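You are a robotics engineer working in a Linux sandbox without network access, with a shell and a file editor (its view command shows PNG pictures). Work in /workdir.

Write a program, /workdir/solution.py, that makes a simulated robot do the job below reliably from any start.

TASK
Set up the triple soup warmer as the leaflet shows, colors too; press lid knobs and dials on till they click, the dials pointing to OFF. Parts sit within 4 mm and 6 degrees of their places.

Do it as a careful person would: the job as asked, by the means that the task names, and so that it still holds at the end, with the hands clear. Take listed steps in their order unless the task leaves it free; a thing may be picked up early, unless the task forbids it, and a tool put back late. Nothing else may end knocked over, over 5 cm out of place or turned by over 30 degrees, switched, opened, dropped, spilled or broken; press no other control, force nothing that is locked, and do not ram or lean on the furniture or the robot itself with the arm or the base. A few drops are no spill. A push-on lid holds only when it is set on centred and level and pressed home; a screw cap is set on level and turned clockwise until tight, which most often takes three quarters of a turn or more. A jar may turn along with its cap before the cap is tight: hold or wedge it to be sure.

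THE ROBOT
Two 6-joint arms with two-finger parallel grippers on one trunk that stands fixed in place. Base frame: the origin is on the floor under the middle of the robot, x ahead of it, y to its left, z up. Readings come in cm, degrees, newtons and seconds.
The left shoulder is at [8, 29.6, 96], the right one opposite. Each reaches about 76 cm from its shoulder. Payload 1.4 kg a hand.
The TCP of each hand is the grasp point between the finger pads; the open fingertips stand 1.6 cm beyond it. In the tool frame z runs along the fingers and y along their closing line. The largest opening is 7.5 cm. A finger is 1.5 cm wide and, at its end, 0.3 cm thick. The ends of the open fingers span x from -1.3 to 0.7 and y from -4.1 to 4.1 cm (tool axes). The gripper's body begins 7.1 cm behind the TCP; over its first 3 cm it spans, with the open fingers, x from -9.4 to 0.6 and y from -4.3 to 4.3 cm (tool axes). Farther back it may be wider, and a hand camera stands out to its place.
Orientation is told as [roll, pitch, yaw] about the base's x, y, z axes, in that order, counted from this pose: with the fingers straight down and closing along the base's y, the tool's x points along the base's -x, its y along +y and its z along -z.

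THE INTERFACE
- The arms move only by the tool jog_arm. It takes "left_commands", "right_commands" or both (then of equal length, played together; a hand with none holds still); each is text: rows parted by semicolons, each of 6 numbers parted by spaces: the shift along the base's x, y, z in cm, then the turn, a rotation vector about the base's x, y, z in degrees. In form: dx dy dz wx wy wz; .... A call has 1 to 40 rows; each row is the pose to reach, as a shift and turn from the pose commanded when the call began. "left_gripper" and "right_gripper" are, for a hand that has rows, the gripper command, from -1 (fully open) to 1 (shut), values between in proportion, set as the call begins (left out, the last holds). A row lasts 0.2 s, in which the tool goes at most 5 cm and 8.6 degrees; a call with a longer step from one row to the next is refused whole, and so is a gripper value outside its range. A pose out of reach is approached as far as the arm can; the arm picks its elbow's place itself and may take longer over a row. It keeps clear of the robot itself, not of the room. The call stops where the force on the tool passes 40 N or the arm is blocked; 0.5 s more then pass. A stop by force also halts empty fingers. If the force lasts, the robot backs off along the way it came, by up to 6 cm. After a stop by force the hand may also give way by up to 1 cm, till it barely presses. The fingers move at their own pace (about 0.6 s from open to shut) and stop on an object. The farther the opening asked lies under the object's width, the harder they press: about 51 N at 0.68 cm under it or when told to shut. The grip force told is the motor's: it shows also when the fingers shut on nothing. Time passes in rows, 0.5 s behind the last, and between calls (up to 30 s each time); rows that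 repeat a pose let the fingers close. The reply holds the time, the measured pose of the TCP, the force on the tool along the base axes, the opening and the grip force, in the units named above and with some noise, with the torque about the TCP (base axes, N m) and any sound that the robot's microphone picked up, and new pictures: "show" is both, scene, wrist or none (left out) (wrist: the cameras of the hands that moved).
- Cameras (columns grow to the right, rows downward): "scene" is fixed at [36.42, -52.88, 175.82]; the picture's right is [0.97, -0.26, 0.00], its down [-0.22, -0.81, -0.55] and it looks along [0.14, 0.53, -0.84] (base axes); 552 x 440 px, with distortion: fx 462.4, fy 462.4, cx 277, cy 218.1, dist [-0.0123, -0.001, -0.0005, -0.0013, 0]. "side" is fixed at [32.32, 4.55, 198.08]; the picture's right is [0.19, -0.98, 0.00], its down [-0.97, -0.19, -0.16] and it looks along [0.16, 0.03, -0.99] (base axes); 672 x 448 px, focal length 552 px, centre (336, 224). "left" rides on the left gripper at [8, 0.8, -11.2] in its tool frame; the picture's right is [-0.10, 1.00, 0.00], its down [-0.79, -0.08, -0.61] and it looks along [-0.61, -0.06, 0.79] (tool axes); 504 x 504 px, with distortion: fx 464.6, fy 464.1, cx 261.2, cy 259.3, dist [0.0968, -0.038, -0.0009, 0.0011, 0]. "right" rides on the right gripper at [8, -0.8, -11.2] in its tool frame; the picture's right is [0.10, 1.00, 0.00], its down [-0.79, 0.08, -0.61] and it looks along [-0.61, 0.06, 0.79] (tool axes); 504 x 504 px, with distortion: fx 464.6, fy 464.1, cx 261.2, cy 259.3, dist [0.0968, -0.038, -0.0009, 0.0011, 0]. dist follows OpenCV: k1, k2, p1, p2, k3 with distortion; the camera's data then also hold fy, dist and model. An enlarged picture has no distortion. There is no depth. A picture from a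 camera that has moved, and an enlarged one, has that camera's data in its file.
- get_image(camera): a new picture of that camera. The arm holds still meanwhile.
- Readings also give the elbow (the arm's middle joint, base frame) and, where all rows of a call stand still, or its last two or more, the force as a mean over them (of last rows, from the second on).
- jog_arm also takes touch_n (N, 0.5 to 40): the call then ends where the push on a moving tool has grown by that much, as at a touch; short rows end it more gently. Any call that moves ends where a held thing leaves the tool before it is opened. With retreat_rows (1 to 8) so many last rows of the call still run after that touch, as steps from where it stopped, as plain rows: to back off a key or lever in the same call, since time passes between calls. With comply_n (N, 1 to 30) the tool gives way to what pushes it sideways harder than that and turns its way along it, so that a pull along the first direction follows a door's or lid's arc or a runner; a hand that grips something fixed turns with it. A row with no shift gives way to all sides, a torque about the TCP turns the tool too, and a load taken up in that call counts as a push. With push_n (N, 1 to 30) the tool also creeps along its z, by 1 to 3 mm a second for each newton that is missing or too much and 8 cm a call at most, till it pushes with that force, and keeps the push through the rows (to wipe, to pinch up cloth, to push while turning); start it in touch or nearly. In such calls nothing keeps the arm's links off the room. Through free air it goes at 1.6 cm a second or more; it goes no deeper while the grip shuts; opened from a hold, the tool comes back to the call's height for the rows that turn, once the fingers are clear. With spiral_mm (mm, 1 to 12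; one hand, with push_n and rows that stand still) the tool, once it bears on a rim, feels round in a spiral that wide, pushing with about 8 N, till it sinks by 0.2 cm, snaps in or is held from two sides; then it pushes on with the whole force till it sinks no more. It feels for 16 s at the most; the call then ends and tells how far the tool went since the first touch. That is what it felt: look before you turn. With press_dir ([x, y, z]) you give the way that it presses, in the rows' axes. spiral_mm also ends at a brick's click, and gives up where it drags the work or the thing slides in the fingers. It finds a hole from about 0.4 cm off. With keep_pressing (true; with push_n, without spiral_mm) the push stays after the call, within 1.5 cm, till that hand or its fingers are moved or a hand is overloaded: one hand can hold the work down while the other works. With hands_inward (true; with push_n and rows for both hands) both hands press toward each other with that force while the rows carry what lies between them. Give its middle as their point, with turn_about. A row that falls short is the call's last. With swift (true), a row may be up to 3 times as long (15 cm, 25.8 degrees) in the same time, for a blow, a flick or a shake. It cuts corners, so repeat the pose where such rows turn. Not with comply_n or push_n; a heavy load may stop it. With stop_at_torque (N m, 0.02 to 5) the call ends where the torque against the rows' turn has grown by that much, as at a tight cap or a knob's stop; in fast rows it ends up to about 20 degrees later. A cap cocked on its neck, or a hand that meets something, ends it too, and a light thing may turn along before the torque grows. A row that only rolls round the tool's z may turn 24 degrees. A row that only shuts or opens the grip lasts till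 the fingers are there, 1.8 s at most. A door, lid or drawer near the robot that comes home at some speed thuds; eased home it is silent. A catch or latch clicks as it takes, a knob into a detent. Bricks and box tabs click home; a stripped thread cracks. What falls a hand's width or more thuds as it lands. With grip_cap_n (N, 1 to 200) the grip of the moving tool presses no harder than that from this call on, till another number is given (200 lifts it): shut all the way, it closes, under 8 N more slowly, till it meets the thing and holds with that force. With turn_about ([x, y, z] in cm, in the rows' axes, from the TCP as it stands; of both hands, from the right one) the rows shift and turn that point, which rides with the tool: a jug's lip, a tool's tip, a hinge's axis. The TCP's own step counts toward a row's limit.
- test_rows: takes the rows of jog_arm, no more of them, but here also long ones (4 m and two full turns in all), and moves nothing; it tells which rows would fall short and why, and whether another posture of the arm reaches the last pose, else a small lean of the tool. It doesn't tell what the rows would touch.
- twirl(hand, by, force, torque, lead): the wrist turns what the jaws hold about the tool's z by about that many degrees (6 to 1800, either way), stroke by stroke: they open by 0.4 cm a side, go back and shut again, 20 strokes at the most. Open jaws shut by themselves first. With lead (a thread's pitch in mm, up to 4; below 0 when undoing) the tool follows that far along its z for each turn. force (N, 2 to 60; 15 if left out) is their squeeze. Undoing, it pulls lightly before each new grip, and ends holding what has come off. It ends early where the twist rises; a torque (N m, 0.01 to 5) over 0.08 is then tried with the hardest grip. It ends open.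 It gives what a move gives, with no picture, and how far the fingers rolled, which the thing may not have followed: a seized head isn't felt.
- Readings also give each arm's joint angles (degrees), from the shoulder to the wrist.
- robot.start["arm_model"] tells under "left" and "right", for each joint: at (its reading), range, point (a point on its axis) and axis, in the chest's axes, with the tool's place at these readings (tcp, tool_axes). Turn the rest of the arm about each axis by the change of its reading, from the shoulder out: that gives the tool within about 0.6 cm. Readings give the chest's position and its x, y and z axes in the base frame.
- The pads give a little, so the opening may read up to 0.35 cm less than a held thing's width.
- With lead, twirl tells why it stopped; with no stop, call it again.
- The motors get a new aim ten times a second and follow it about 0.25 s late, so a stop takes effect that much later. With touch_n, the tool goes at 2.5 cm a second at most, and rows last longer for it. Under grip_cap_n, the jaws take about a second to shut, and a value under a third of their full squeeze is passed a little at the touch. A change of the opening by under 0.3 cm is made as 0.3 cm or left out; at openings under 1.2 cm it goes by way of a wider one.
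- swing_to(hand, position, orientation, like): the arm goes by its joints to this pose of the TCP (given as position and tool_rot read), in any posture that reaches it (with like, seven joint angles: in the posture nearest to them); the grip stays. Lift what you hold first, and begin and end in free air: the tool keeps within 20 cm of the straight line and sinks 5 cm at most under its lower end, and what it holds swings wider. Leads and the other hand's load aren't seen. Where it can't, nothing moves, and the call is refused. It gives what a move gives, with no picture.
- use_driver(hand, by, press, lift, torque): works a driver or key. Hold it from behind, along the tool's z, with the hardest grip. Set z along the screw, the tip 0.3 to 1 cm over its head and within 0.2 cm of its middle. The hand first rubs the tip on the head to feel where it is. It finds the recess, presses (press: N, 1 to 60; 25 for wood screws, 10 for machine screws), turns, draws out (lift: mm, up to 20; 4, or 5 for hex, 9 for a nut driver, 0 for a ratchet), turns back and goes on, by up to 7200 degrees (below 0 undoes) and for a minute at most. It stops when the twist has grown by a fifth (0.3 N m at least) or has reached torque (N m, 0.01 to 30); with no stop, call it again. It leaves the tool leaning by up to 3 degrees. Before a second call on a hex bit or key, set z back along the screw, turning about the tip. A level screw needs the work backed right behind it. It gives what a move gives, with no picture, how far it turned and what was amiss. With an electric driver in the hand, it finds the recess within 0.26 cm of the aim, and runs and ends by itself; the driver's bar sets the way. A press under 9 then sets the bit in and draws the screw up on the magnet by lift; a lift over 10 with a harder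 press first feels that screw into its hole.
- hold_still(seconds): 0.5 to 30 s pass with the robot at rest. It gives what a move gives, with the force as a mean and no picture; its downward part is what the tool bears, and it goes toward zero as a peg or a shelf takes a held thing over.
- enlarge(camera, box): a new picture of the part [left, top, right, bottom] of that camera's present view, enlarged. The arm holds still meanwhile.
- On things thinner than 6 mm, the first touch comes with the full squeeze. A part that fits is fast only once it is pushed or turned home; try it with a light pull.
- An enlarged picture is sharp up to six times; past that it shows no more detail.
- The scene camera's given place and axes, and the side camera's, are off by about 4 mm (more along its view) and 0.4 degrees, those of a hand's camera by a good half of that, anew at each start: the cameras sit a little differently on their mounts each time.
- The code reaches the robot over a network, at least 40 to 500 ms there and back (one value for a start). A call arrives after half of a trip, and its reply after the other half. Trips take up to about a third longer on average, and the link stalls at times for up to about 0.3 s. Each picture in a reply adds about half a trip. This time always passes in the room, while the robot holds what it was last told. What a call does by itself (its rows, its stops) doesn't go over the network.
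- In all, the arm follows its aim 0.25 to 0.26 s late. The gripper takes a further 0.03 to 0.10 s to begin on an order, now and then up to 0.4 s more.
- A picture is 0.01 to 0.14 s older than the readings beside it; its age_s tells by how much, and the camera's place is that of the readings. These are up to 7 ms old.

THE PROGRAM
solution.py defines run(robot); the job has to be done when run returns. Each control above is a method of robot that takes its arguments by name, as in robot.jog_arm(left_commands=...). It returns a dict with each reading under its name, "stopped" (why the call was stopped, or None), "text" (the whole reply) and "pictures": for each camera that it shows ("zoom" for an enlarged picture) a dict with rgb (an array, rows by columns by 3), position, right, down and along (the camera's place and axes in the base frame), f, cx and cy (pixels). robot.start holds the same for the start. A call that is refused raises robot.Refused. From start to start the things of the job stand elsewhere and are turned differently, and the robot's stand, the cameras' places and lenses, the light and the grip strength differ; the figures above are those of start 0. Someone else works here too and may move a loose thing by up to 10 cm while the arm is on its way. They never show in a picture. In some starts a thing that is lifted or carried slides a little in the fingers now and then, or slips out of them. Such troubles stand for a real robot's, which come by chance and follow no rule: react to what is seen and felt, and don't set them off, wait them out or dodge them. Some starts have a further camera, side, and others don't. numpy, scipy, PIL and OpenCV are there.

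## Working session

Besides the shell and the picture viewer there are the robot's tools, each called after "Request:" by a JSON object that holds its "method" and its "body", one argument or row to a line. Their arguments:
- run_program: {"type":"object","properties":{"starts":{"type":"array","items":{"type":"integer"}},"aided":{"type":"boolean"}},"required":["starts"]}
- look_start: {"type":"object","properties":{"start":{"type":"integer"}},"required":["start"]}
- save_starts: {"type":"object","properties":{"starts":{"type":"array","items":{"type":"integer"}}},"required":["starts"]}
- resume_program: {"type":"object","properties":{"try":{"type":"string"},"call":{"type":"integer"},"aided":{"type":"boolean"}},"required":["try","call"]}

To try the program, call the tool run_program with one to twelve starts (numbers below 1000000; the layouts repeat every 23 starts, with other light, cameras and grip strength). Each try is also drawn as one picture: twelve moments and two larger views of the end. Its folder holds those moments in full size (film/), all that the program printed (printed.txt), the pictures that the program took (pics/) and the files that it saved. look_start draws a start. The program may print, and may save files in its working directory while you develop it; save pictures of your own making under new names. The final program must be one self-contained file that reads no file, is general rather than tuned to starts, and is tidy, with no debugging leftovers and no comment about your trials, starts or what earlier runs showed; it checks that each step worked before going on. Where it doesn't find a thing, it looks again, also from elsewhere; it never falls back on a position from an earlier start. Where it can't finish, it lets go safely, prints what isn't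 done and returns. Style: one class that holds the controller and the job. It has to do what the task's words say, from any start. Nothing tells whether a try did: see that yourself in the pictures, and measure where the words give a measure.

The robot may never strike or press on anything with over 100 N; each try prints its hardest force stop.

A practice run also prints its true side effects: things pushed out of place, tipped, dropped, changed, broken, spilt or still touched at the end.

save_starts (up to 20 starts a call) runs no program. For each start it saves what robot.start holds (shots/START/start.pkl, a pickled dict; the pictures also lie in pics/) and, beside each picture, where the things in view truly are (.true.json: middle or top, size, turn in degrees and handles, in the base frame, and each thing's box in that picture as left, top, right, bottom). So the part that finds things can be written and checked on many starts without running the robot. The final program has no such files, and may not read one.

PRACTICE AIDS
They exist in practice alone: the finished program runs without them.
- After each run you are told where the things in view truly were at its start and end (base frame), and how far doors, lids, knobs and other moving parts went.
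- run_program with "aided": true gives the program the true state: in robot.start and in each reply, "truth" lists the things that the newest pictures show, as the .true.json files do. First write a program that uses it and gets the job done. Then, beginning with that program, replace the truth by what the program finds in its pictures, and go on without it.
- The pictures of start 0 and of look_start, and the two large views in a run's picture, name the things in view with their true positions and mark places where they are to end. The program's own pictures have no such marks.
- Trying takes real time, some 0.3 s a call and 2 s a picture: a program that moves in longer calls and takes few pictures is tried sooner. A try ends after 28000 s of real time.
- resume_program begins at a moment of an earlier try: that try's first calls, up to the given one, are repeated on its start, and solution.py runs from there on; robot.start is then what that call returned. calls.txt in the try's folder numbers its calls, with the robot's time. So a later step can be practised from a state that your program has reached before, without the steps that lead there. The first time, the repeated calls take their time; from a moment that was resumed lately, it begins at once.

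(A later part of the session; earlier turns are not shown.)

```bash
cd /workdir; cat src/c_helpers.py src/d_estimate.py
```

```text
# ---------------------------------------------------------------- the arms

SHOULDER, LINKS, ELBOW_KINK = np.array([2.0, 96.0]), np.array([26.4, 25.23, 7.4]), 13.76
WRIST = np.array([-4.4, 0.0, -16.63])
JOINT_RANGE = np.array([[-120, -30, 22, -86, 30, -116], [120, 116, 150, 86, 150, 116]])
FRICTION = np.array([0.22, 0.95, 0.48, 0.35, 0.5, 0.42])
STIFFNESS = np.array([80.0, 80.0, 80.0, 10.0, 10.0, 10.0])
PAD, FINGERTIP = np.array([-0.15, 0.0, 0.75]), np.array([0.65, 0.0, 1.6])
BACKLASH = np.array([0.1, 0.03, 0.0, 0.0, 0.12, 0.05])
SWAY, SWAY_RANGE = np.array([0.13, 0.13, 0.13, 0.3, 0.4, 0.25]), 40.0


def joint_points(side, q):
    """Shoulder, elbow and the two wrist points of the left (+1) or right (-1) arm."""
    angles = np.radians(np.cumsum(q[1:4]) - [0, ELBOW_KINK, 0])
    plane = SHOULDER + np.cumsum(np.r_[[[0, 0]], LINKS[:, None] * np.c_[np.sin(angles), np.cos(angles)]], axis=0)
    yaw = np.radians(-side * q[0])
    return np.c_[6 + plane[:, 0] * np.cos(yaw), 30 * side + plane[:, 0] * np.sin(yaw), plane[:, 1]]


def forward(side, q):
    wrist = Rotation.from_euler("YXZ", [q[1:4].sum() - 180, side * (q[4] - 90), side * q[5]], degrees=True)
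    rotation = turn([0, 0, -side * q[0]]) @ wrist.as_matrix() @ DOWN
    return rigid(rotation, joint_points(side, q)[3] - rotation @ WRIST)


def joints_for(side, pose):
    """Joint angles for one or many tool poses; out of reach, the elbow comes out straight."""
    x, y, z = (pose[..., :3, :3] @ WRIST + pose[..., :3, 3] - (6, 30 * side, 0)).T
    yaw = np.degrees(np.arctan2(y, x))
    hand = turn(np.multiply.outer(-yaw, UP)) @ pose[..., :3, :3] @ DOWN
    pitch, sway, roll = Rotation.from_matrix(hand).as_euler("YXZ", degrees=True).T
    out = np.hypot(x, y) - SHOULDER[0] + LINKS[2] * np.sin(np.radians(pitch))
    up = z - SHOULDER[1] + LINKS[2] * np.cos(np.radians(pitch))
    upper, lower = LINKS[:2]
    bend = np.arccos(np.clip((out ** 2 + up ** 2 - upper ** 2 - lower ** 2) / (2 * upper * lower), -1, 1))
    shoulder = np.degrees(np.arctan2(out, up) - np.arctan2(lower * np.sin(bend), upper + lower * np.cos(bend)))
    elbow = np.degrees(bend) + ELBOW_KINK
    return np.stack([-side * yaw, shoulder, elbow, pitch + 180 - shoulder - elbow, 90 + side * sway, side * roll], -1)


def joint_room(q):
    """How many degrees the joints keep from their limits."""
    return np.minimum(q - JOINT_RANGE[0], JOINT_RANGE[1] - q).min(-1)


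def joint_twists(side, q):
    """Columns: the tool's twist for one degree of each joint."""
    pose = forward(side, q)
    return np.array([between(pose, forward(side, q + step)) * 100 for step in np.eye(6) / 100]).T


def lead_for(side, q, force):
    """How far the joints' aims must lie beyond their angles for the tool to push with this force."""
    return np.degrees(np.degrees(joint_twists(side, q)[:3]).T @ force / 100 / STIFFNESS)


def grasps_for(rule):
    """Tool poses in a part's frame, by wall, tilt and azimuth, and their tilts."""
    tilts, azimuths = np.arange(2.0, 70, 3), (0, 180) if rule.flat else range(0, 360, 8)
    poses = np.zeros((len(rule.walls), len(tilts), len(azimuths), 4, 4))
    spins = np.array([at(yaw=azimuth) for azimuth in azimuths])
    for i, wall in enumerate(rule.walls):
        for j, tilt in enumerate(tilts):
            axes = pointing(0, tilt)
            poses[i, j] = spins @ rigid(axes, (rule.ahead - axes[0] @ PAD, wall, rule.tips - axes[2] @ FINGERTIP))
    return poses, tilts[:, None]


def straight_line(start, end):
    twist = between(start, end)
    count = int(max(np.linalg.norm(twist[:3]), np.linalg.norm(twist[3:]) / 3)) + 1
    return np.array([screw(twist * (i + 1) / count, start[:3, 3]) @ start for i in range(count)])


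# ---------------------------------------------------------------- pictures

DIRECTIONS, FAINT = 12, 0.25
FIT_SLACK, GROUP_SLACK = [0.02] * 3 + [0.06] * 3, [0.2] * 3 + [0.5] * 3


def camera_pose(picture):
    axes = np.array([picture["right"], picture["down"], picture["along"]], float).T
    return rigid(Rotation.from_matrix(axes).as_matrix(), picture["position"])


def lens_of(picture):
    return Record(focal=np.array([picture["f"], picture.get("fy", picture["f"])]),
                  centre=np.array([picture["cx"], picture["cy"]]) - 0.5,
                  dist=picture.get("dist", np.zeros(5)), size=np.array(picture["rgb"].shape[1::-1]))


def project(lens, points):
    """Pixels of points given in the camera's frame."""
    depth = np.maximum(points[..., 2], 0.5)
    x, y = points[..., 0] / depth, points[..., 1] / depth
    k1, k2, p1, p2, k3 = lens.dist
    r = np.minimum(x * x + y * y, 1.2)
    gain = 1 + r * (k1 + r * (k2 + r * k3))
    return np.stack([x * gain + 2 * p1 * x * y + p2 * (r + 2 * x * x),
                     y * gain + p1 * (r + 2 * y * y) + 2 * p2 * x * y], -1) * lens.focal + lens.centre


def framed(lens, points, margin=4):
    pixels = project(lens, points)
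    return (points[:, 2] > 2) & (pixels > margin).all(1) & (pixels < lens.size - margin).all(1)


def sample(image, pixels):
    pixels = pixels.astype(np.float32)
    return cv2.remap(image, pixels[..., 0], pixels[..., 1], cv2.INTER_LINEAR, borderMode=cv2.BORDER_REPLICATE)


def digest(picture):
    """A picture with its gradients, ready for matching."""
    image = cv2.GaussianBlur(picture["rgb"].astype(np.float32), (0, 0), 0.8)
    return Record(lens=lens_of(picture), image=image, maps={},
                  dx=cv2.Sobel(image, cv2.CV_32F, 1, 0) / 8, dy=cv2.Sobel(image, cv2.CV_32F, 0, 1) / 8,
                  gain=(cv2.GaussianBlur(image, (0, 0), 1.2) + 8) ** -0.5)


def edge_maps(view, blur):
    """For each direction, how much nearer than usual each pixel lies to such an edge."""
    if not view.maps:
        dx, dy = (cv2.GaussianBlur(d, (0, 0), 0.7) * view.gain for d in (view.dx, view.dy))
        xx, xy, yy = (dx * dx).sum(2), (dx * dy).sum(2), (dy * dy).sum(2)
        angle, strength = np.arctan2(2 * xy, xx - yy) / 2, np.sqrt(np.hypot(2 * xy, xx - yy))
        parts = [(200 * strength * f(angle)).astype(np.int16) for f in (np.cos, np.sin)]
        ridges = (cv2.Canny(*parts, 200 * FAINT, 300 * FAINT, L2gradient=True) > 0) * strength / (strength + 3 * FAINT)
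        view.maps[0] = [ridges * (np.abs(wrap(np.degrees(angle) - 180 * k / DIRECTIONS, 180)) < 17)
                        for k in range(DIRECTIONS)]
    if blur not in view.maps:
        disc = cv2.getStructuringElement(cv2.MORPH_ELLIPSE, (2 * blur + 1,) * 2)
        near = [cv2.GaussianBlur(cv2.dilate(m, disc), (0, 0), 0.7 * blur) for m in view.maps[0]]
        view.maps[blur] = np.pad([m - 0.7 * cv2.blur(m, (12 * blur + 9,) * 2) for m in near], ((0, 0), (1, 1), (1, 1)))
    return view.maps[blur]


def edge_score(view, poses, points, tangents, blur):
    """How well the edge samples fit the picture at each of many poses in the camera's frame."""
    maps, scores = edge_maps(view, blur), []
    ends = np.vstack([points, points + 0.05 * tangents]).astype(np.float32)
    for batch in np.array_split(poses.astype(np.float32), len(poses) // 1000 + 1):
        pixels, ahead = np.split(project(view.lens, ends @ batch[:, :3, :3].transpose(0, 2, 1) + batch[:, None, :3, 3]), 2, 1)
        along = ahead - pixels
        direction = np.rint(np.arctan2(along[..., 0], -along[..., 1]) * DIRECTIONS / np.pi).astype(int) % DIRECTIONS
        cell = np.clip(np.rint(pixels) + 1, 0, view.lens.size + 1).astype(int)
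        scores.append(maps[direction, cell[..., 1], cell[..., 0]].mean(1))
    return np.concatenate(scores)


def edge_motion(lens, points, tangents, pivot):
    """Pixels and normals of edge samples, and their motion along the normals for a twist about the pivot."""
    pixels = project(lens, points)
    along = unit(project(lens, points + 0.01 * tangents) - pixels)
    normals = np.c_[-along[:, 1], along[:, 0]]
    shifts = np.stack([((project(lens, points + step) - pixels) * normals).sum(1) * 100 for step in np.eye(3) / 100], 1)
    return pixels, normals, np.c_[shifts, np.radians(np.cross(points - pivot, shifts))]


def edges_across(view, pixels, normals, reach):
    """Offsets and weights of the picture's edges along each normal."""
    steps = np.arange(-reach - 1, reach + 1.01)
    along = normals[:, ::-1] * (1, -1)
    grid = pixels[:, None] + steps[:, None] * normals[:, None]
    dx, dy = (sum(sample(d, grid + k * along[:, None]) for k in (-1.5, 0, 1.5)) / 3 for d in (view.dx, view.dy))
    nx, ny = normals[:, 0, None, None], normals[:, 1, None, None]
    across, gain = dx * nx + dy * ny, sample(view.gain, grid)
    strength = np.linalg.norm(across * gain, axis=2) - 1.2 * np.linalg.norm((dx * ny - dy * nx) * gain, axis=2)
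    slope = np.linalg.norm(across, axis=2)
    a, b, c = slope[:, :-2], slope[:, 1:-1], slope[:, 2:]
    strength = np.maximum(strength[:, 1:-1] - 0.6 * FAINT, 0) * ((b > a) & (b >= c))
    return steps[1:-1] + np.clip(0.5 * (a - c) / np.minimum(a - 2 * b + c, -1e-6), -1, 1), strength / (strength + 2 * FAINT)


def likely_twists(view, points, tangents, pivot, cov, random):
    """The few best twists of an edge model within its uncertainty, by a coarse-to-fine search."""
    few = slice(None, None, len(points) // 130 + 1)
    points, tangents = points[few], tangents[few]
    root = np.linalg.cholesky(cov)
    motion = edge_motion(view.lens, points, tangents, pivot)[2] @ root
    power, modes = np.linalg.eigh(motion.T @ motion / len(points))
    root, reach = root @ modes, np.sqrt(np.abs(power)) + 1e-6
    if reach.max() < 1:
        return [np.zeros(6)]
    cells = {blur: np.prod(np.maximum(1, 3 * reach / blur)) for blur in (1, 2, 4)}
    blur = min([b for b in cells if cells[b] < 1500], default=4)
    draws = random.normal(size=(int(np.clip(2 * cells[blur], 300, 40000)), 6)) * 1.4 * (reach > blur / 3)
    for blur in [b for b in (4, 2, 1) if b <= blur] + [1]:
        twists = draws @ root.T
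        poses = np.zeros((len(draws), 3, 4))
        poses[:, :, :3], poses[:, :, 3] = turn(twists[:, 3:]), pivot + twists[:, :3]
        score = edge_score(view, poses, points - pivot, tangents, blur) - (draws ** 2).sum(1) / 200
        best = []
        for i in np.argsort(-score)[:400]:
            if len(best) < 24 and (not best or np.linalg.norm((draws[best] - draws[i]) * reach, axis=1).min() > 1.3 * blur):
                best.append(i)
        leaders = [twists[i] for i in best[:4] if score[i] > score[best[0]] - 0.05]
        kept = draws[best + best[:4] * 3]
        draws = np.vstack([kept] + [kept + random.normal(size=kept.shape) * np.minimum(0.7, 0.6 * blur / reach)
                                    for _ in range(20)])
    return leaders


def settle(view, points, tangents, pivot, cov, twist):
    """Fits an edge model to the nearest edges: its twist, the information gained and the share that fits."""
    prior = np.linalg.inv(cov)
    for widths in ((1.8, 1.5, 1.2), (1.2, 1.0, 0.8), (0.8, 0.8)):
        pose = screw(twist, pivot)
        moved = carry(pose, points)
        pixels, normals, motion = edge_motion(view.lens, moved, tangents @ pose[:3, :3].T, pivot + twist[:3])
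        offsets, weights = edges_across(view, pixels, normals, 5)
        scatter = 0.5 ** 2 + (0.025 * view.lens.focal[0] / moved[:, 2]) ** 2
        step = np.zeros(6)
        for width in widths:
            misses = offsets - (motion @ step)[:, None]
            belief = weights * np.exp(-misses ** 2 / (2 * width ** 2 * np.maximum(1, scatter[:, None])))
            belief /= 0.15 + belief.sum(1, keepdims=True)
            share = 1 / (scatter * (4 + belief.sum() / 25))
            information = motion.T @ (motion * (belief.sum(1) * share)[:, None])
            step = np.linalg.solve(information + prior, motion.T @ ((belief * offsets).sum(1) * share) - prior @ twist)
        twist = twist + step
    found, tolerance = np.minimum(3 * weights, 1), np.maximum(1, np.sqrt(scatter))[:, None]
    hits = (found * (np.abs(misses) < tolerance)).max(1).mean()
    chance = min(0.5, (found * (np.abs(misses) > 2) * tolerance / 3.5).sum(1).mean())
    return Record(twist=twist, information=information, count=len(points), quality=(hits - chance) / (1 - chance),
                  score=belief.sum(1).mean() - twist @ prior @ twist / 150)


# ---------------------------------------------------------------- the controller and the job

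class SoupWarmerJob:
    def __init__(self, robot):
        self.robot = robot
        self.random = np.random.default_rng(0)
        self.frames, self.things, self.cov = [], [], np.zeros((0, 0))
        self.boards, self.seats = {}, []
        pictures = robot.start["pictures"]
        self.fixed = [self.add_camera(name, None, camera_pose(pictures[name]), pictures[name], 0.5, 0.4)
                      for name in ("scene", "side") if name in pictures]
        self.arms = [self.add_arm("left", 1), self.add_arm("right", -1)]

    # ------------------------------------------------------------ frames and their filter

    def add_frame(self, name, parent, pose, sigma, **more):
        size = len(self.cov)
        self.cov = np.pad(self.cov, (0, 6))
        frame = Record(name=name, parent=parent, pose=pose, slots=slice(size, size + 6),
                       basis=np.eye(6), learnt=np.zeros(6), **more)
        self.frames.append(frame)
        self.loosen(frame, sigma)
        return frame

    def add_camera(self, name, parent, pose, picture, shift, swing):
        return self.add_frame(name, parent, pose, [shift] * 3 + [swing] * 3, lens=lens_of(picture))

    def add_arm(self, name, side):
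        start, arm = self.robot.start, Record(name=name, side=side, slack=np.zeros(6), load=None, finger_fits=0)
        arm.base = self.add_frame(name + " base", None, at(8, 30 * side, 96), [0.4] * 3 + [0.2, 0.5, 0.2])
        arm.flange = self.add_frame(name + " joints", arm.base, np.eye(4), [0.5, 1.0, 1.0, 2.0, 1.5, 3.5])
        arm.bend = self.add_frame(name + " bend", arm.flange, np.eye(4), [0.25] * 3 + [0.5] * 3)
        arm.hand = self.add_frame(name + " hand", arm.bend, np.eye(4), SWAY)
        arm.fingers = [self.add_frame("finger", arm.hand, np.eye(4), np.zeros(6), kind="finger", shape=shape_)
                       for shape_ in FINGERS]
        self.take_reading(arm, start)
        arm.aim, arm.sag = arm.q, np.zeros(6)
        arm.mount = inverse(arm.read) @ camera_pose(start["pictures"][name])
        arm.camera = self.add_camera(name, arm.hand, arm.mount, start["pictures"][name], 0.2, 0.25)
        arm.body = shape([np.zeros((0, 10))], camera_bodies(arm.mount), step=0.9)
        arm.cloud = np.vstack([arm.body.cloud] + [skin(body, 2.2) for body in HAND_BODIES])
        return arm

    def take_reading(self, arm, reply):
        angles = reply[arm.name + "_tool_rot"]
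        self.set_read(arm, rigid(Rotation.from_euler("xyz", angles, degrees=True).as_matrix() @ DOWN,
                                 reply[arm.name + "_position"]))
        arm.gap, arm.force = reply[arm.name + "_finger_gap"], np.array(reply[arm.name + "_wrist_force"])
        for finger, side in zip(arm.fingers, (1, -1)):
            finger.pose = at(y=side * arm.gap / 2)

    def set_read(self, arm, pose):
        """Takes in where the motors say the tool is; what was learnt about its sway fades with the way gone."""
        q = joints_for(arm.side, pose)
        way = q - getattr(arm, "q", q)
        arm.q, arm.read, arm.slack = q, pose, np.clip(arm.slack - way, -BACKLASH, BACKLASH)
        true = q + arm.slack + arm.flange.learnt
        arm.flange.pose = at(-8, -30 * arm.side, -96) @ forward(arm.side, true)
        arm.flange.basis = np.kron(np.eye(2), arm.flange.pose[:3, :3].T) @ joint_twists(arm.side, true)
        kept = np.exp(-np.linalg.norm(way) / SWAY_RANGE)
        arm.hand.pose = screw(kept * between(np.eye(4), arm.hand.pose))
        self.remap(arm.hand, kept * np.eye(6))
        self.loosen(arm.hand, SWAY * np.sqrt(1 - kept ** 2))

    def world(self, frame):
        return np.eye(4) if frame is None else self.world(frame.parent) @ frame.pose

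    def relative(self, frame, origin):
        return inverse(self.world(origin)) @ self.world(frame)

    def drift(self, frame):
        """Maps the filter's errors to a frame's twist, in world axes about the world's origin."""
        if frame is None:
            return np.zeros((6, len(self.cov)))
        matrix = self.drift(frame.parent)
        matrix[:, frame.slots] += in_world(self.world(frame)) @ frame.basis
        return matrix

    def drift_from(self, frame, origin):
        """The same for its twist against another frame, in its own axes."""
        return np.linalg.solve(in_world(self.world(frame)), self.drift(frame) - self.drift(origin))

    def doubt(self, frame, origin):
        matrix = self.drift_from(frame, origin)
        return np.sqrt(np.abs(np.diag(matrix @ self.cov @ matrix.T)))

    def loosen(self, frame, sigma):
        self.cov[frame.slots, frame.slots] += np.diag(np.square(sigma)) if np.ndim(sigma) == 1 else sigma

    def remap(self, frame, matrix):
        self.cov[frame.slots] = matrix @ self.cov[frame.slots]
        self.cov[:, frame.slots] = self.cov[:, frame.slots] @ matrix.T

    def reset(self, frame, parent, pose, sigma):
        frame.parent, frame.pose = parent, pose
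        self.remap(frame, np.zeros((6, 6)))
        self.loosen(frame, sigma)

    def hang(self, frame, parent):
        """Lets a frame ride on another one from now on."""
        change = np.eye(len(self.cov))
        change[frame.slots] = self.drift_from(frame, parent)
        self.cov = change @ self.cov @ change.T
        frame.pose, frame.parent = self.relative(frame, parent), parent

    def correct(self, matrix, cov, information, twist):
        """The filter's update, from a fitted twist whose prior covariance was cov."""
        cross = self.cov @ matrix.T
        change = cross @ np.linalg.solve(cov, twist)
        self.cov -= cross @ information @ np.linalg.solve(np.eye(len(cov)) + cov @ information, cross.T)
        self.cov = (self.cov + self.cov.T) / 2
        for frame in self.frames:
            step = screw(frame.basis @ change[frame.slots])
            frame.pose, frame.learnt = frame.pose @ step, frame.learnt + change[frame.slots]
            if hasattr(frame, "kind") and np.trace(step) < 3.999:
                self.remap(frame, np.kron(np.eye(2), step[:3, :3].T))

    def observe(self, matrix, values, sigma):
        """The filter's update from measured values of some of its errors."""
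        cov = matrix @ self.cov @ matrix.T + 1e-8 * np.eye(len(matrix))
        noise = np.diag(np.square(sigma))
        self.correct(matrix, cov, np.linalg.inv(noise), cov @ np.linalg.solve(cov + noise, values))

    def rest_on(self, part, pose):
        """Tells the filter that a part stands level at the height of this pose on its parent."""
        error = between(np.eye(4), inverse(part.pose) @ at(*part.pose[:2, 3], pose[2, 3], heading(part.pose)))
        self.observe(self.drift_from(part, part.parent)[2:5], error[2:5], [0.04, 0.4, 0.4])

    # ------------------------------------------------------------ seeing

    def arm_solids(self, arm, links=True):
        pose = self.world(arm.hand)
        solids = placed(HAND_SOLIDS, pose)
        for finger in arm.fingers:
            solids += placed(finger.shape.solids, pose @ finger.pose)
        if links:
            points = joint_points(arm.side, arm.q)
            solids += [solid(beam(a, b, 4.2)) for a, b in zip(points, points[1:])] + placed(arm.body.solids, pose)
        return solids

    def present(self):
        return [thing for thing in self.things if not thing.lost]

    def blockers(self, camera):
        solids = [s for arm in self.arms for s in self.arm_solids(arm, camera is not arm.camera)]
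        return solids + [s for thing in self.present() for s in placed(thing.shape.solids, self.world(thing))]

    def visible_edges(self, view, thing, spacing=3.5):
        """Points and tangents of the edges that a thing should show, in the camera's frame."""
        eye, pose, edges = self.world(view.camera), self.world(thing), thing.shape.edges
        points, normals, facing = outline(edges, carry(inverse(pose), eye[:3, 3]))
        seen = inverse(eye) @ pose
        local = carry(seen, points)
        density = facing * SAMPLE_STEP * view.lens.focal[0] / np.maximum(local[:, 2], 2) / spacing
        keep = np.flatnonzero((edges[:, 9] < density) & framed(view.lens, local))
        keep = keep[~hidden(view.blockers, carry(pose, points[keep]), eye[:3, 3])]
        keep = keep[::len(keep) // 500 + 1]
        tangents = unit(edges[keep, 3:6] - edges[keep, 7:8] * normals[keep])
        return local[keep], tangents @ seen[:3, :3].T

    def fit(self, view, things, slack=FIT_SLACK, jump=None, needed=0.4):
        """Fits things to a picture as one rigid group; with jump, the first may have moved by that covariance."""
        shown = [self.visible_edges(view, thing) for thing in things]
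        points, tangents = (np.vstack(part) for part in zip(*shown))
        if len(points) < 20:
            return None
        pivot = points.mean(0)
        to_pivot = np.linalg.inv(in_world(self.world(view.camera) @ at(*pivot)))
        drift = sum(len(s[0]) * self.drift(thing) for s, thing in zip(shown, things) if len(s[0])) / len(points)
        matrix = to_pivot @ (drift - self.drift(view.camera))
        cov = matrix @ self.cov @ matrix.T + np.diag(np.square(slack))
        if jump is not None:
            cov += matrix[:, things[0].slots] @ jump @ matrix[:, things[0].slots].T
        points, tangents = points[::len(points) // 600 + 1], tangents[::len(points) // 600 + 1]
        fit = max((settle(view, points, tangents, pivot, cov, twist)
                   for twist in likely_twists(view, points, tangents, pivot, cov, self.random)), key=lambda f: f.score)
        fit.matrix, fit.cov, fit.good = matrix, cov, fit.quality > needed + 3 / fit.count
        return fit

    def accept(self, fit):
        if fit and fit.good:
            self.correct(fit.matrix, fit.cov, fit.information, fit.twist)
        return fit

    def track(self, view, thing, jump):
        """Fits one thing where it should be, or where it has slipped or been pushed to if that fits clearly better."""
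        fit = self.fit(view, [thing])
        holder = next((arm for arm in self.arms if arm.load is thing), None)
        if fit and fit.quality < 0.9 and (holder is None or view.camera is holder.camera):
            moved = self.fit(view, [thing], jump=jump)
            if moved.good and moved.score > fit.score + 0.07:
                self.loosen(thing, jump)
                self.accept(moved)
                view.blockers = self.blockers(view.camera)
                return self.accept(self.fit(view, [thing], GROUP_SLACK))
        return self.accept(fit)

    def jump_of(self, thing):
        """The covariance of a sudden move: a slide between the pads, or a push over the table."""
        if any(arm.load is thing for arm in self.arms):
            pad = lever(thing.pose[:3, 3] - PAD)
            root = np.kron(np.eye(2), thing.pose[:3, :3].T) @ pad @ np.diag([0.35, 0.06, 0.35, 1.5, 6, 1.5])
            return root @ root.T
        return np.diag(np.square([0.3, 0.3, 0.01, 0.02, 0.02, 0.7] if thing.parent is None
                                 else [0.5, 0.5, 0.05, 0.5, 0.5, 4]))

    def take_view(self, camera, around=None, size=11):
        """A new picture; a fixed camera's is enlarged around a point."""
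        if around is None:
            picture = self.robot.get_image(camera=camera.name)["pictures"][camera.name]
        else:
            point, lens = carry(inverse(self.world(camera)), around), camera.lens
            half = lens.size * np.clip(size * lens.focal[0] / point[2] / lens.size[1], 1 / 12, 0.5)
            centre = np.clip(project(lens, point), half, lens.size - half)
            box = [int(v) for v in np.r_[centre - half, centre + half]]
            picture = self.robot.enlarge(camera=camera.name, box=box)["pictures"]["zoom"]
        for arm in self.arms:
            if camera is arm.camera:
                self.set_read(arm, camera_pose(picture) @ inverse(arm.mount))
        view = digest(picture)
        view.camera, view.blockers = camera, self.blockers(camera)
        return view

    def study(self, view, focus=()):
        """Corrects the filter from a picture. Returns how well each thing in focus fits, None where it isn't in view."""
        for arm in self.arms:
            if view.camera is arm.camera and arm.finger_fits < 4 and arm.gap > 4 and arm.load is None:
                fit = self.accept(self.fit(view, arm.fingers, [0.08] * 3 + [0.1] * 3, needed=0.5))
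                arm.finger_fits += bool(fit and fit.good)
                view.blockers = self.blockers(view.camera)
        counts = [(len(self.visible_edges(view, t)[0]), t) for t in self.present()
                  if not any(arm.load is t for arm in self.arms)]
        still = [t for count, t in sorted(counts, key=lambda pair: -pair[0]) if count >= 20]
        if still and self.doubt(view.camera, still[0])[3:].max() > 0.3:
            self.accept(self.fit(view, still, GROUP_SLACK, needed=0.25))
            view.blockers = self.blockers(view.camera)
        others = [t for t in still if not any(t is f for f in focus)]
        for thing in others[:6] + [t for t in others[6:] if t.sightings < 2]:
            self.note(view, thing, self.accept(self.fit(view, [thing])))
        return [self.note(view, thing, self.track(view, thing, self.jump_of(thing))) for thing in focus]

    def note(self, view, thing, fit):
        """Counts a sighting and reads the thing's colour or pointer."""
        if fit and fit.good:
            thing.sightings += 1
            if thing.kind in COLOURED:
                colours = self.colours_at(view, thing, COLOURED[thing.kind])
                if np.isfinite(colours[:, 0]).sum() > 8:
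                    red, green = np.nanmedian(colours, axis=0)[:2]
                    thing.tints.append((red - green) / (red + green + 10))
            if thing.kind == "dial":
                self.read_pointer(view, thing)
        return fit and fit.good

    def colours_at(self, view, thing, points):
        eye, points = self.world(view.camera), carry(self.world(thing), points)
        local = carry(inverse(eye), points)
        colours = sample(view.image, project(view.lens, local)[None])[0]
        colours[hidden(view.blockers, points, eye[:3, 3]) | ~framed(view.lens, local)] = np.nan
        return colours

    def read_pointer(self, view, dial):
        """Measures the dial's turn from its red stripe, which lies along its -x."""
        eye = self.relative(view.camera, dial)[:3, 3] - 1.8 * UP
        scale = view.lens.focal[0] * eye[2] / (eye @ eye)
        angles = np.arange(-180, 180, 2.0)
        rays = -np.c_[np.cos(np.radians(angles)), np.sin(np.radians(angles)), 0 * angles]
        colours = self.colours_at(view, dial, np.vstack([r * rays + 1.82 * UP for r in (0.7, 0.85, 1.0, 1.15)]))
        redness = ((colours[:, 0] - colours[:, 1]) / (colours[:, 0] + colours[:, 1] + 20)).reshape(4, -1).mean(0)
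        if scale < 5 or np.isfinite(redness).mean() < 0.5:
            return
        redness -= np.nanmedian(redness)
        peak = np.nanargmax(redness)
        around = redness[(peak + np.arange(-10, 11)) % len(angles)]
        if redness[peak] > 0.06 and np.isfinite(around).all():
            weights = np.maximum(around - 0.4 * redness[peak], 0)
            angle = wrap(angles[peak] + 2 * weights @ np.arange(-10, 11) / weights.sum())
            if abs(angle) > 5 + 3 * self.doubt(dial, view.camera)[5]:
                self.loosen(dial, [0, 0, 0, 0, 0, abs(angle)])
            self.observe(self.drift_from(dial, view.camera)[5:], [angle], [0.7 + 20 / scale])
            dial.pointer_seen = True

    def look(self, arm, focus, fixed=0):
        """Looks with a hand's camera, then with up to so many fixed ones that have the last thing in sight."""
        results = [self.study(self.take_view(arm.camera), focus)] if arm else []
        sights = [(len(self.visible_edges(Record(camera=c, lens=c.lens, blockers=self.blockers(c)), focus[-1], 0.5)[0]), i)
                  for i, c in enumerate(self.fixed if fixed else [])]
        for count, i in sorted(sights, reverse=True)[:fixed]:
            if count > 25:
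                around = carry(self.world(focus[-1]), 2 * UP)
                results.append(self.study(self.take_view(self.fixed[i], around), focus))
        return [result[-1] for result in results]
```

```bash
cd /workdir; cat src/e_motion.py src/f_job.py
```

```text
    # ------------------------------------------------------------ moving

    def joints(self, arm, poses):
        """The joint readings at which the hand truly has these poses."""
        back = at(8, 30 * arm.side, 96) @ inverse(arm.base.pose)
        return joints_for(arm.side, back @ poses @ inverse(arm.bend.pose @ arm.hand.pose)) - arm.flange.learnt

    def hand_at(self, arm, q):
        flange = at(-8, -30 * arm.side, -96) @ forward(arm.side, q + arm.flange.learnt)
        return arm.base.pose @ flange @ arm.bend.pose @ arm.hand.pose

    def send(self, arm, aims, may_stop=False, **options):
        """Plays commanded joint angles as rows, and returns what the robot said."""
        said = ""
        for first in range(0, len(aims), 40):
            origin, batch = forward(arm.side, arm.aim), aims[first:first + 40]
            rows = ";".join(" ".join(f"{v:.4f}" for v in between(origin, forward(arm.side, aim))) for aim in batch)
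            reply = self.robot.jog_arm(**{arm.name + "_commands": rows}, **options)
            self.take_reading(arm, reply)
            arm.aim, said = batch[-1], said + reply["text"]
            if reply["stopped"]:
                arm.aim = arm.q
                if not may_stop:
                    raise RuntimeError(reply["stopped"])
                break
        return said

    def ease_aim(self, arm, *aims):
        """Takes the joints' aims through these, with no regard to where the arm is."""
        rows = []
        for start, end in zip([arm.aim, *aims], aims):
            far = between(forward(arm.side, start), forward(arm.side, end))
            count = int(max(np.linalg.norm(far[:3]) / 3, np.linalg.norm(far[3:]) / 5)) + 1
            rows += list(np.linspace(start, end, count + 1)[1:])
        return self.send(arm, rows + rows[-1:], may_stop=True)

    def holding_lead(self, arm, q):
        """How far the aims must lie beyond the joints to bear the arm's and the load's weight."""
        return arm.sag + (lead_for(arm.side, q, HANDLING[arm.load.kind].weight * UP) if arm.load else 0)

    def glide(self, arm, legs, speed=1.0, free=True, **options):
        """Follows legs of joint angles, easing each in and out and leading the joints through their friction."""
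        aims, q, lead, way = [], arm.q, arm.aim - arm.q, np.zeros(6)
        for leg in legs:
            leg = np.vstack([q, leg])
            poses = [forward(arm.side, point) for point in leg]
            moves = np.array([between(a, b) for a, b in zip(poses, poses[1:])])
            rows = np.max([np.linalg.norm(moves[:, :3], axis=1) / 3.3, np.linalg.norm(moves[:, 3:], axis=1) / 5.5,
                           np.abs(np.diff(leg, axis=0)).max(1) / 9], axis=0)
            length = np.r_[0, np.cumsum(rows + 1e-6)]
            share = np.linspace(0, 1, int(1.5 * length[-1] / speed) + 3)
            track = np.array([np.interp(share ** 2 * (3 - 2 * share) * length[-1], length, joint) for joint in leg.T]).T
            for i, point in enumerate(track):
                ahead = track[min(i + 2, len(track) - 1)] - track[max(i - 1, 0)]
                way = np.where(np.abs(ahead) > 0.02, np.sign(ahead), way)
                middle = self.holding_lead(arm, point)
                change = np.where(way == 0, np.clip(lead - middle, -FRICTION / 2, FRICTION / 2), way * FRICTION) + middle - lead
                lead = lead + change * min(0.7 if i == 0 else 1, 1.3 / (np.abs(change[:3]).max() + 1e-6),
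                                           2.5 / (np.abs(change[3:]).max() + 1e-6))
                aims.append(point + lead)
            q = leg[-1]
        said = self.send(arm, aims + aims[-1:], **options)
        if free:
            if np.linalg.norm(between(arm.read, forward(arm.side, q)) / ([2] * 3 + [5] * 3)) > 1:
                raise RuntimeError(f"the {arm.name} hand fell short of its goal")
            arm.sag = np.clip(arm.sag + 0.2 * np.abs(way) * (q - arm.q), -2.5, 2.5)
        return said

    def set_grip(self, arm, gap):
        self.send(arm, [arm.aim], **{arm.name + "_gripper": float(np.clip(1 - gap / 3.75, -1, 1))})

    def within_reach(self, arm, pose, pivot):
        """The pose, tipped about the pivot by a few degrees where the joints need that."""
        for angle in (0, 1, 2, 3, 4, 5, 6, 8):
            tipped = screw(np.r_[0, 0, 0, -angle * pose[:3, 1]], pivot) @ pose
            if joint_room(self.joints(arm, tipped)) > 0:
                return tipped
        raise RuntimeError(f"the {arm.name} hand can't reach that far")

    def move_straight(self, arm, pose, speed=0.6, free=True):
        poses = straight_line(self.world(arm.hand), pose)
        q = self.joints(arm, poses)
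        q += np.sign(q[-1] - arm.q) * BACKLASH * (np.abs(q[-1] - arm.q) > 0.2)
        return self.glide(arm, [np.clip(q, *(JOINT_RANGE + [[-1], [1]]))], speed, free)

    def steer(self, arm, pose, point, tolerance, tries=4):
        """Small corrections until a point that rides with the hand is where this pose puts it; returns the miss."""
        weights, leeway = np.array([1, 1, 0.5, 0.035, 0.035, 0.03]), np.array([0, 0, 0.12, 0.6, 0.6, 0.6])
        for done in range(tries + 1):
            hand = self.world(arm.hand)
            error = between(hand @ at(*point), pose @ at(*point))
            error -= np.clip(error, -leeway, leeway)
            if done == tries or np.linalg.norm(weights * error) < tolerance * (1 + 0.25 * done):
                return np.linalg.norm(error[:2])
            moves = weights[:, None] * (lever(hand[:3, :3] @ point) @ joint_twists(arm.side, arm.q))
            damping = np.diag(np.array([0.1, 0.12, 0.08, 0.01, 0.01, 0.005]) ** 2)
            step = np.linalg.solve(moves.T @ moves + damping, moves.T @ (weights * error))
            step = np.where(np.abs(step) < 0.06, 0, step + np.sign(step) * BACKLASH + arm.slack)
            self.glide(arm, [np.clip(arm.q + step, *(JOINT_RANGE + [[-1], [1]]))])

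    def push(self, arm, pose, forces):
        """Leans toward a pose with each of these further forces in turn."""
        q = self.joints(arm, pose)
        return self.ease_aim(arm, *[q + self.holding_lead(arm, q) + lead_for(arm.side, q, force) for force in forces])

    # ------------------------------------------------------------ planning ways

    def obstacles(self, arm, without=None):
        """Solids to keep clear of: the things, the table, the leaflet, the room's right side and the other arm."""
        solids = [s for thing in self.present() if thing is not without and thing is not arm.load
                  for s in placed(thing.shape.bulk, self.world(thing))]
        if "warmer" in self.boards:
            solids += placed([LEAFLET_SPACE], self.world(self.boards["warmer"]))
        return solids + ROOM + [s for other in self.arms if other is not arm for s in self.arm_solids(other)]

    def finger_cloud(self, gap):
        return np.vstack([finger.cloud + (0, side * gap / 2, 0) for finger, side in zip(FINGERS, (1, -1))])

    def raised(self, arm, q, height):
        """Joint angles that take the hand up to a height: straight while they can, then by the shoulder."""
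        path, pose = [q], self.hand_at(arm, q)
        while pose[2, 3] < height - 0.3:
            above = self.joints(arm, at(z=1) @ pose)
            if joint_room(above) < min(4, joint_room(q)):
                above = q - [0, 1.2, 0, 0, 0, 0]
            q, pose = above, self.hand_at(arm, above)
            path.append(q)

    def travel(self, arm, pose, gap=None):
        """Goes up, across and down to a pose, by the lowest way that keeps clear."""
        goal, solids = self.joints(arm, pose), self.obstacles(arm)
        cloud = np.vstack([arm.cloud, self.finger_cloud(max(arm.gap, gap or 0))]
                          + ([carry(arm.load.pose, arm.load.shape.cloud)] if arm.load else []))
        lowest, ways = min(pose[2, 3], self.world(arm.hand)[2, 3]), []
        ends = gaps(solids, np.array([self.hand_at(arm, arm.q), pose]), cloud).min(0)
        for height in lowest + np.arange(0, 26, 2.5):
            up, down = self.raised(arm, arm.q, height), self.raised(arm, goal, height)[::-1]
            count = int(np.abs(down[0] - up[-1]).max() / 1.5) + 2
            across = np.linspace(up[-1], down[0], count)
            poses = np.array([self.hand_at(arm, q) for q in np.vstack([up, across, down])])
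            near = [np.linalg.norm(poses[:, :2, 3] - poses[i, :2, 3], axis=1) for i in (0, -1)]
            needed = np.min([np.full(len(poses), 2.2)] + [end - 0.3 + 0.6 * far for end, far in zip(ends, near)], axis=0)
            spare = (gaps(solids, poses, cloud).min(0) - needed).min()
            ways.append((spare, [leg[1:] for leg in (up, across, down) if len(leg) > 1]))
            if spare > 0:
                break
        spare, legs = max(ways, key=lambda way: way[0])
        if spare < -1.2:
            raise RuntimeError(f"there is no clear way for the {arm.name} hand")
        options = {} if gap is None else {arm.name + "_gripper": float(1 - gap / 3.75)}
        self.glide(arm, legs, 0.8 if arm.load else 1.0, **options)

    def rise(self, arm, height):
        self.glide(arm, [self.raised(arm, arm.q, self.world(arm.hand)[2, 3] + height)[1:]], 0.5)

    def park(self, arm):
        pose = rigid(pointing(*PARKS[arm.name][1]), PARKS[arm.name][0])
        if np.linalg.norm(self.world(arm.hand)[:3, 3] - pose[:3, 3]) > 4:
            self.travel(arm, pose)

    # ------------------------------------------------------------ finding things

    def add_thing(self, name, kind, parent, pose):
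        thing = self.add_frame(name, parent, pose, np.zeros(6), kind=kind, shape=SHAPES[kind], lost=True,
                               sightings=0, tints=[], pointer_seen=False, seat=None)
        self.things.append(thing)
        return thing

    def find_board(self, view, group, beside):
        """Searches a picture for a board with its parts: the warmer anywhere, the others around it."""
        board = group[0]
        if beside is None:
            self.reset(board, None, at(60, 12, TABLE), [8, 22, 0.01, 0.02, 0.02, 8])
        else:
            self.reset(board, None, levelled(self.world(self.boards["warmer"])) @ at(*beside),
                       [3, 4, 0.01, 0.02, 0.02, 4] if board.kind == "rack" else [5, 7, 0.01, 0.02, 0.02, 9])
        for part in group[1:]:
            self.reset(part, board, part.home[1], [0.3, 0.3, 0.02, 0.3, 0.3, 90 if part.kind == "dial" else 2])
        for slack, needed in (([0.5] * 3 + [1] * 3, 0.2), (GROUP_SLACK, 0.42)):
            view.blockers = self.blockers(view.camera) + [s for t in group for s in placed(t.shape.solids, self.world(t))]
            fit = self.fit(view, group, slack, needed=needed)
            if not (fit and fit.good and fit.count > 150):
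                return
            self.accept(fit)
        self.boards[board.name] = board
        for thing in group:
            thing.lost = False
        view.blockers = self.blockers(view.camera)
        for thing in group:
            self.note(view, thing, self.accept(self.fit(view, [thing])))

    def outlooks(self):
        """Pictures of the table: from the fixed cameras, then from the hands in several places."""
        for camera in self.fixed:
            yield self.take_view(camera)
        for name, position, angles in OUTLOOKS:
            arm = self.use_arm(name)
            self.travel(arm, rigid(pointing(*angles), position), 7.5)
            yield self.take_view(arm.camera)

    def use_arm(self, name):
        for arm in self.arms:
            if arm.name != name:
                self.park(arm)
        return next(arm for arm in self.arms if arm.name == name)

    def survey(self):
        """Finds the boards and their parts, and shows each hand the table so that its errors become known."""
        groups = []
        for name, (kind, beside, parts) in BOARDS.items():
            group = [self.add_thing(name, kind, None, np.eye(4))]
            for part_kind, x, y in parts:
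                group.append(self.add_thing(part_kind, part_kind, group[0], at(x, y, TRAY)))
                group[-1].home = group[0], group[-1].pose
            groups.append((group, beside))
        for arm in self.arms:
            self.park(arm)
        for view in self.outlooks():
            self.study(view)
            for group, beside in groups:
                close = group[0].kind != "rack" or view.camera.parent is not None
                if group[0].lost and close and (beside is None or "warmer" in self.boards):
                    self.find_board(view, group, beside)
            if len(self.boards) == len(BOARDS) and all(self.doubt(arm.bend, None)[3:].max() < 1 for arm in self.arms):
                break
        missing = [name for name in BOARDS if name not in self.boards]
        if missing:
            raise RuntimeError("I didn't find the " + " and the ".join(missing))
        for arm in self.arms:
            self.park(arm)
        for board in self.boards.values():
            for camera in self.fixed:
                self.study(self.take_view(camera, self.world(board)[:3, 3] + 3 * UP, 19))

    def search(self, part):
        """Finds a part that isn't where it was, in the fixed cameras and then from the hands."""
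        raise RuntimeError(f"I can't find the {part.name}")

    # ------------------------------------------------------------ choosing grasps

    def grasp_costs(self, arm, part, pose, grasps, lift):
        """The cost of each grasp with the part at this pose, from joint limits and clearance."""
        rule, hands = HANDLING[part.kind], (pose @ grasps).reshape(-1, 4, 4)
        q = self.joints(arm, hands)
        room = np.minimum(joint_room(q), joint_room(self.joints(arm, at(z=lift) @ hands)))
        costs, usable = np.full(len(hands), np.inf), (room > 3) & (np.abs(q[:, 5]) < 85)
        if usable.any():
            solids = self.obstacles(arm, part)
            fingers = gaps(solids, hands[usable], self.finger_cloud(rule.opening), 1.2)
            body = gaps(solids, hands[usable], arm.cloud, 2.2)
            cost = (np.maximum(0, 16 - room[usable]) ** 2 / 80 + (q[usable, 5] / 55) ** 2 + ((q[usable, 4] - 90) / 35) ** 2
                    + 2 * ((1.2 - fingers) ** 2).sum(0) + 1.5 * ((2.2 - body) ** 2).sum(0))
            costs[usable] = np.where((fingers.min(0) > 0.1) & (body.min(0) > 0.35), cost, np.inf)
        return costs.reshape(grasps.shape[:-2])

    def plan(self, part, source, target, arms, any_turn=False):
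        """The cheapest way for one hand to take a part from one place to another; places are (parent, pose, depth)."""
        rule, best = HANDLING[part.kind], Record(cost=np.inf)
        grasps, tilts = grasps_for(rule)
        start, end = (levelled(self.world(parent) @ pose) for parent, pose, _ in (source, target))
        turns = (0, 180) if rule.symmetry == 180 else (0,)
        for arm in arms:
            taking = self.grasp_costs(arm, part, start, grasps, source[2] + 1) + ((tilts - 20) / 30) ** 2
            for drop, spin in [(d, s) for d in (rule.drops if target[2] else (0.05,)) for s in turns]:
                if taking.min() + drop >= best.cost:
                    break
                putting = self.grasp_costs(arm, part, end @ at(z=drop, yaw=spin), grasps, target[2] + 1.5 - drop) + 1.5 * drop
                free = any_turn or not rule.symmetry
                total = taking + (putting.min(2, keepdims=True) if free else putting)
                index = np.unravel_index(total.argmin(), total.shape)
                if total[index] < best.cost:
                    extra = 360 / total.shape[2] * (putting[index[:2]].argmin() - index[2]) if free else spin
                    best = Record(cost=total[index], arm=arm, grasp=grasps[index], drop=drop, source=source,
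                                  target=(target[0], target[1] @ at(yaw=extra), target[2]))
        return best

    def place_of(self, part):
        rule = HANDLING[part.kind]
        held_in = rule.flat or part.parent.kind not in ("tray", "rack") if part.parent else False
        return part.parent, part.pose, rule.entry * held_in

    def free_spots(self, part, near):
        """Places where a part can be set down for a while, well apart and the nearest to a point first."""
        rule = HANDLING[part.kind]
        if rule.flat:
            return [(*part.home, rule.entry)]
        spots, inset = [], min(2.1, np.abs(part.shape.cloud[:, 0]).max() + 0.3) if part.kind != "crock" else 4
        for tray in (board for board in self.boards.values() if board.kind == "tray"):
            poses = np.array([at(x, y, TRAY) for x in np.linspace(inset - 14, 14 - inset, 13)
                              for y in np.linspace(inset - 13.5, 13.5 - inset, 13)])
            solids = [s for t in self.present() if t is not part and t is not tray for s in placed(t.shape.bulk, self.world(t))]
            clear = gaps(solids, self.world(tray) @ poses, part.shape.cloud, 2.5).min(0)
            spots += [(np.linalg.norm(carry(self.world(tray), pose[:3, 3])[:2] - near[:2]) - 4 * room, tray, pose)
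                      for pose, room in zip(poses, clear) if room > 0.7]
        chosen = []
        for _, tray, pose in sorted(spots, key=lambda spot: spot[0]):
            if all(other is not tray or np.linalg.norm(pose[:2, 3] - taken[:2, 3]) > 3.5 for other, taken, _ in chosen):
                chosen.append((tray, pose, 0))
        return chosen

    def next_move(self, part, seat):
        """Straight to the seat if a hand can do that well, else by way of a spot on a tray."""
        source, target = self.place_of(part), (seat.parent, seat.pose, HANDLING[part.kind].entry)
        best = self.plan(part, source, target, self.arms)
        best.final, total = True, best.cost
        if total > 9:
            for spot in self.free_spots(part, np.array([30, 10]))[:4]:
                for spin in (-40, 0, 40) if part.kind == "dial" else (0,):
                    turned = heading(self.relative(seat.parent, spot[0])) + spin
                    stop = (spot[0], spot[1] @ at(yaw=turned * (part.kind == "dial")), spot[2])
                    onward = self.plan(part, stop, target, self.arms).cost + 3
                    first = self.plan(part, source, stop, self.arms) if onward < total else Record(cost=np.inf)
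                    if first.cost + onward < total:
                        best, total = first, first.cost + onward
                        best.final = False
        if not np.isfinite(total):
            raise RuntimeError(f"no hand can take the {part.name} to its place")
        return best

    # ------------------------------------------------------------ picking and placing

    def pick(self, part, move):
        """Looks at the part from just above, grips and lifts it. Returns False if it has to be planned anew."""
        arm, rule, expected = self.use_arm(move.arm.name), HANDLING[part.kind], self.world(part)

        def hand(height):
            pose = at(z=height) @ levelled(self.world(part)) @ move.grasp
            return self.within_reach(arm, pose, pose[:3, 3])

        over = part.shape.cloud[:, 2].max() - rule.tips
        self.travel(arm, hand(min(over, 2.5) + 1.2), rule.opening)
        if not any(self.look(arm, [part])) and not any(self.look(None, [part], 2)):
            part.lost = True
            return False
        shift = between(expected, self.world(part))
        if np.linalg.norm(shift[:3]) > 1.5 or abs(shift[5]) > 12:
            return False
        self.steer(arm, hand(min(over, 2.5) + 1.2), PAD, 0.35, 2)
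        self.move_straight(arm, hand(0.25))
        self.look(arm, [part])
        if self.steer(arm, hand(0), PAD, 0.11) > 0.4:
            raise RuntimeError(f"the fingers didn't come round the {part.name}")
        self.set_grip(arm, 0)
        if not -0.55 < arm.gap - rule.width < 0.35:
            self.loosen(part, self.jump_of(part))
            raise RuntimeError(f"the grip on the {part.name} failed")
        self.take_up(arm, part, move.grasp)
        self.rise(arm, move.source[2] + 2)
        self.check_load(arm, 1)
        return True

    def take_up(self, arm, part, grasp):
        """From now on the part rides in the hand, centred between the pads."""
        self.loosen(part, [0.08, 0.08, 0.03, 0.7, 0.7, 1.5])
        self.hang(part, arm.hand)
        arm.load, part.seat = part, None
        across, middle = part.pose[1, :3], carry(grasp, PAD)
        self.loosen(part, 0.15 ** 2 * np.outer(*[np.r_[across, 0, 0, 0]] * 2))
        row = across @ lever(middle)[:3] @ self.drift_from(part, arm.hand)
        self.observe(row[None], [-carry(part.pose, middle)[1]], [0.08])

    def check_load(self, arm, fixed, also=()):
        """Measures the part in the hand, and against the things named."""
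        part = arm.load
        self.loosen(part, self.jump_of(part) * 0.06 ** 2)
        if arm.gap < HANDLING[part.kind].width - 0.7:
            raise RuntimeError(f"the {part.name} has left the fingers")
        return any(self.look(arm, [*also, part], fixed))

    def place(self, part, move):
        """Carries the held part over its place, lines it up, and sets it in or presses it home."""
        arm, rule, (parent, pose, depth) = move.arm, HANDLING[part.kind], move.target

        def hand(height):
            goal = at(z=height) @ levelled(self.world(parent) @ pose)
            return self.within_reach(arm, goal @ inverse(part.pose), goal[:3, 3])

        self.travel(arm, hand(depth + 2.4))
        self.check_load(arm, 1, [parent])
        chances = np.exp(-(MISSES ** 2).sum(1) / (2 * 0.22 ** 2))
        for attempt in range(10):
            shift = MISSES[np.argmax(CATCHES @ chances)] * (attempt > 0)
            if depth:
                self.move_straight(arm, at(*shift) @ hand(depth + 1.0))
                self.check_load(arm, 2 if attempt % 3 == 0 else 0, [parent])
                self.steer(arm, at(*shift) @ hand(depth + 0.45), part.pose[:3, 3], 0.1, 5)
            seated = at(*shift) @ hand(0 if rule.press else move.drop)
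            if self.lower(arm, seated, depth):
                break
            miss = self.offset(arm, hand(0))[:2]
            chances *= 1 - 0.85 * np.exp(-((MISSES - miss) ** 2).sum(1) / (2 * 0.16 ** 2))
        else:
            raise RuntimeError(f"the {part.name} doesn't go in")
        snapped = rule.press and move.final and self.press(arm, seated)
        self.let_go(arm, parent, pose)
        return snapped

    def offset(self, arm, pose):
        """Where the held part's foot is, from where it would be with the hand at this pose."""
        return self.world(arm.load)[:3, 3] - carry(pose, arm.load.pose[:3, 3])

    def lower(self, arm, pose, depth):
        """Lowers the held part into its seat, stirring it under a light push if it catches on the rim."""
        self.move_straight(arm, pose, 0.3, free=False)
        allowed = min(0.3 + 0.1 * depth, 0.6) + 0.3 * HANDLING[arm.load.kind].press
        for stir in (0, 3):
            if self.offset(arm, pose)[2] > allowed:
                circle = [turn([0, 0, angle]) @ (stir, 0, -5) for angle in range(0, 405, 45) if stir]
                self.push(arm, pose, [*circle, -3 * UP])
        return self.offset(arm, pose)[2] <= allowed

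    def press(self, arm, pose):
        """Pushes down harder and harder until it snaps."""
        snapped = any("snap" in self.push(arm, pose, [-force * UP] * 2) for force in (18, 24, 30))
        self.push(arm, pose, [-1 * UP])
        return snapped

    def let_go(self, arm, parent, pose):
        part, rule = arm.load, HANDLING[arm.load.kind]
        self.set_grip(arm, rule.opening)
        now = self.relative(part, parent)
        arm.load = None
        self.reset(part, parent, at(*pose[:3, 3], heading(now)), [0.25, 0.25, 0.25, 2, 2, 4])
        self.rise(arm, min(part.shape.cloud[:, 2].max() - rule.tips, 2.5) + 1.5)

    def is_seated(self, part, seat, arm):
        """Looks whether the part sits in its seat, well within the tolerance."""
        if not any(self.look(arm, [seat.parent, part], 2)):
            part.lost = True
            return False
        rule, error = HANDLING[part.kind], inverse(seat.pose) @ self.relative(part, seat.parent)
        turned = abs(wrap(heading(error), rule.symmetry)) if rule.symmetry else 0
        if np.linalg.norm(error[:2, 3]) > 0.35 or abs(error[2, 3]) > 0.3 or lean(error) > 5 or turned > 5:
            return False
        self.rest_on(part, seat.pose)
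        return True

    # ------------------------------------------------------------ the job

    def recover(self):
        """After a mishap: sets down what a hand still holds, and gets the hands clear."""
        for arm in self.arms:
            if arm.load:
                raise SystemError("holding")

    def fit_part(self, part, seat):
        for _ in range(8):
            try:
                if part.lost:
                    self.search(part)
                move = self.next_move(part, seat)
                if not self.pick(part, move):
                    continue
                self.place(part, move)
                if not move.final:
                    part.lost = not any(self.look(move.arm, [part]))
                    self.rest_on(part, move.target[1])
                elif self.is_seated(part, seat, move.arm):
                    part.seat, seat.part = seat, part
                    return
            except RuntimeError as mishap:
                print(f"{part.name}: {mishap}")
                self.recover()

    def name_colours(self, parts):
        """Of three parts the reddest is red, the greenest green and the other cream."""
        for part in parts:
            if not part.tints:
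                self.look(None, [part], 2)
        if not all(part.tints for part in parts):
            raise RuntimeError(f"I couldn't see the colour of each {parts[0].kind}")
        for colour, part in zip(("green", "cream", "red"), sorted(parts, key=lambda p: np.median(p.tints))):
            part.colour, part.name = colour, f"{colour} {part.kind}"

    def next_pair(self, parts, seats):
        """Shares the seats out among the parts, and returns the pair that is easiest now."""
        costs = np.full((len(parts), len(seats)), 1e4)
        for i, part in enumerate(parts):
            for j, seat in enumerate(seats):
                if part.kind not in COLOURED or part.colour == seat.colour:
                    target = (seat.parent, seat.pose, HANDLING[part.kind].entry)
                    costs[i, j] = min(self.plan(part, self.place_of(part), target, self.arms).cost, 30 + i)
        i, j = min(zip(*linear_sum_assignment(costs)), key=lambda pair: costs[pair])
        return parts[i], seats[j]

    def do_step(self, kind):
        """One step of the leaflet."""
        parts = [thing for thing in self.things if thing.kind == kind]
        if not any(seat.kind == kind for seat in self.seats):
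            if kind in COLOURED:
                self.name_colours(parts)
            below = [seat.part for seat in self.seats if seat.kind == STACKED_ON.get(kind)] or [self.boards["warmer"]] * 3
            self.seats += [Record(kind=kind, parent=parent, pose=at(*spot), colour=colour, part=None, tried=False)
                           for parent, spot, colour in zip(below, LEAFLET[kind], COLOURS)]
        while True:
            seats = [s for s in self.seats if s.kind == kind and s.parent and not s.tried]
            if not seats:
                return
            part, seat = self.next_pair([p for p in parts if p.seat is None], seats)
            self.fit_part(part, seat)
            seat.tried = True

    def run(self):
        self.survey()
        for kind in LEAFLET:
            self.do_step(kind)
        for arm in self.arms:
            self.park(arm)


def run(robot):
    SoupWarmerJob(robot).run()
```

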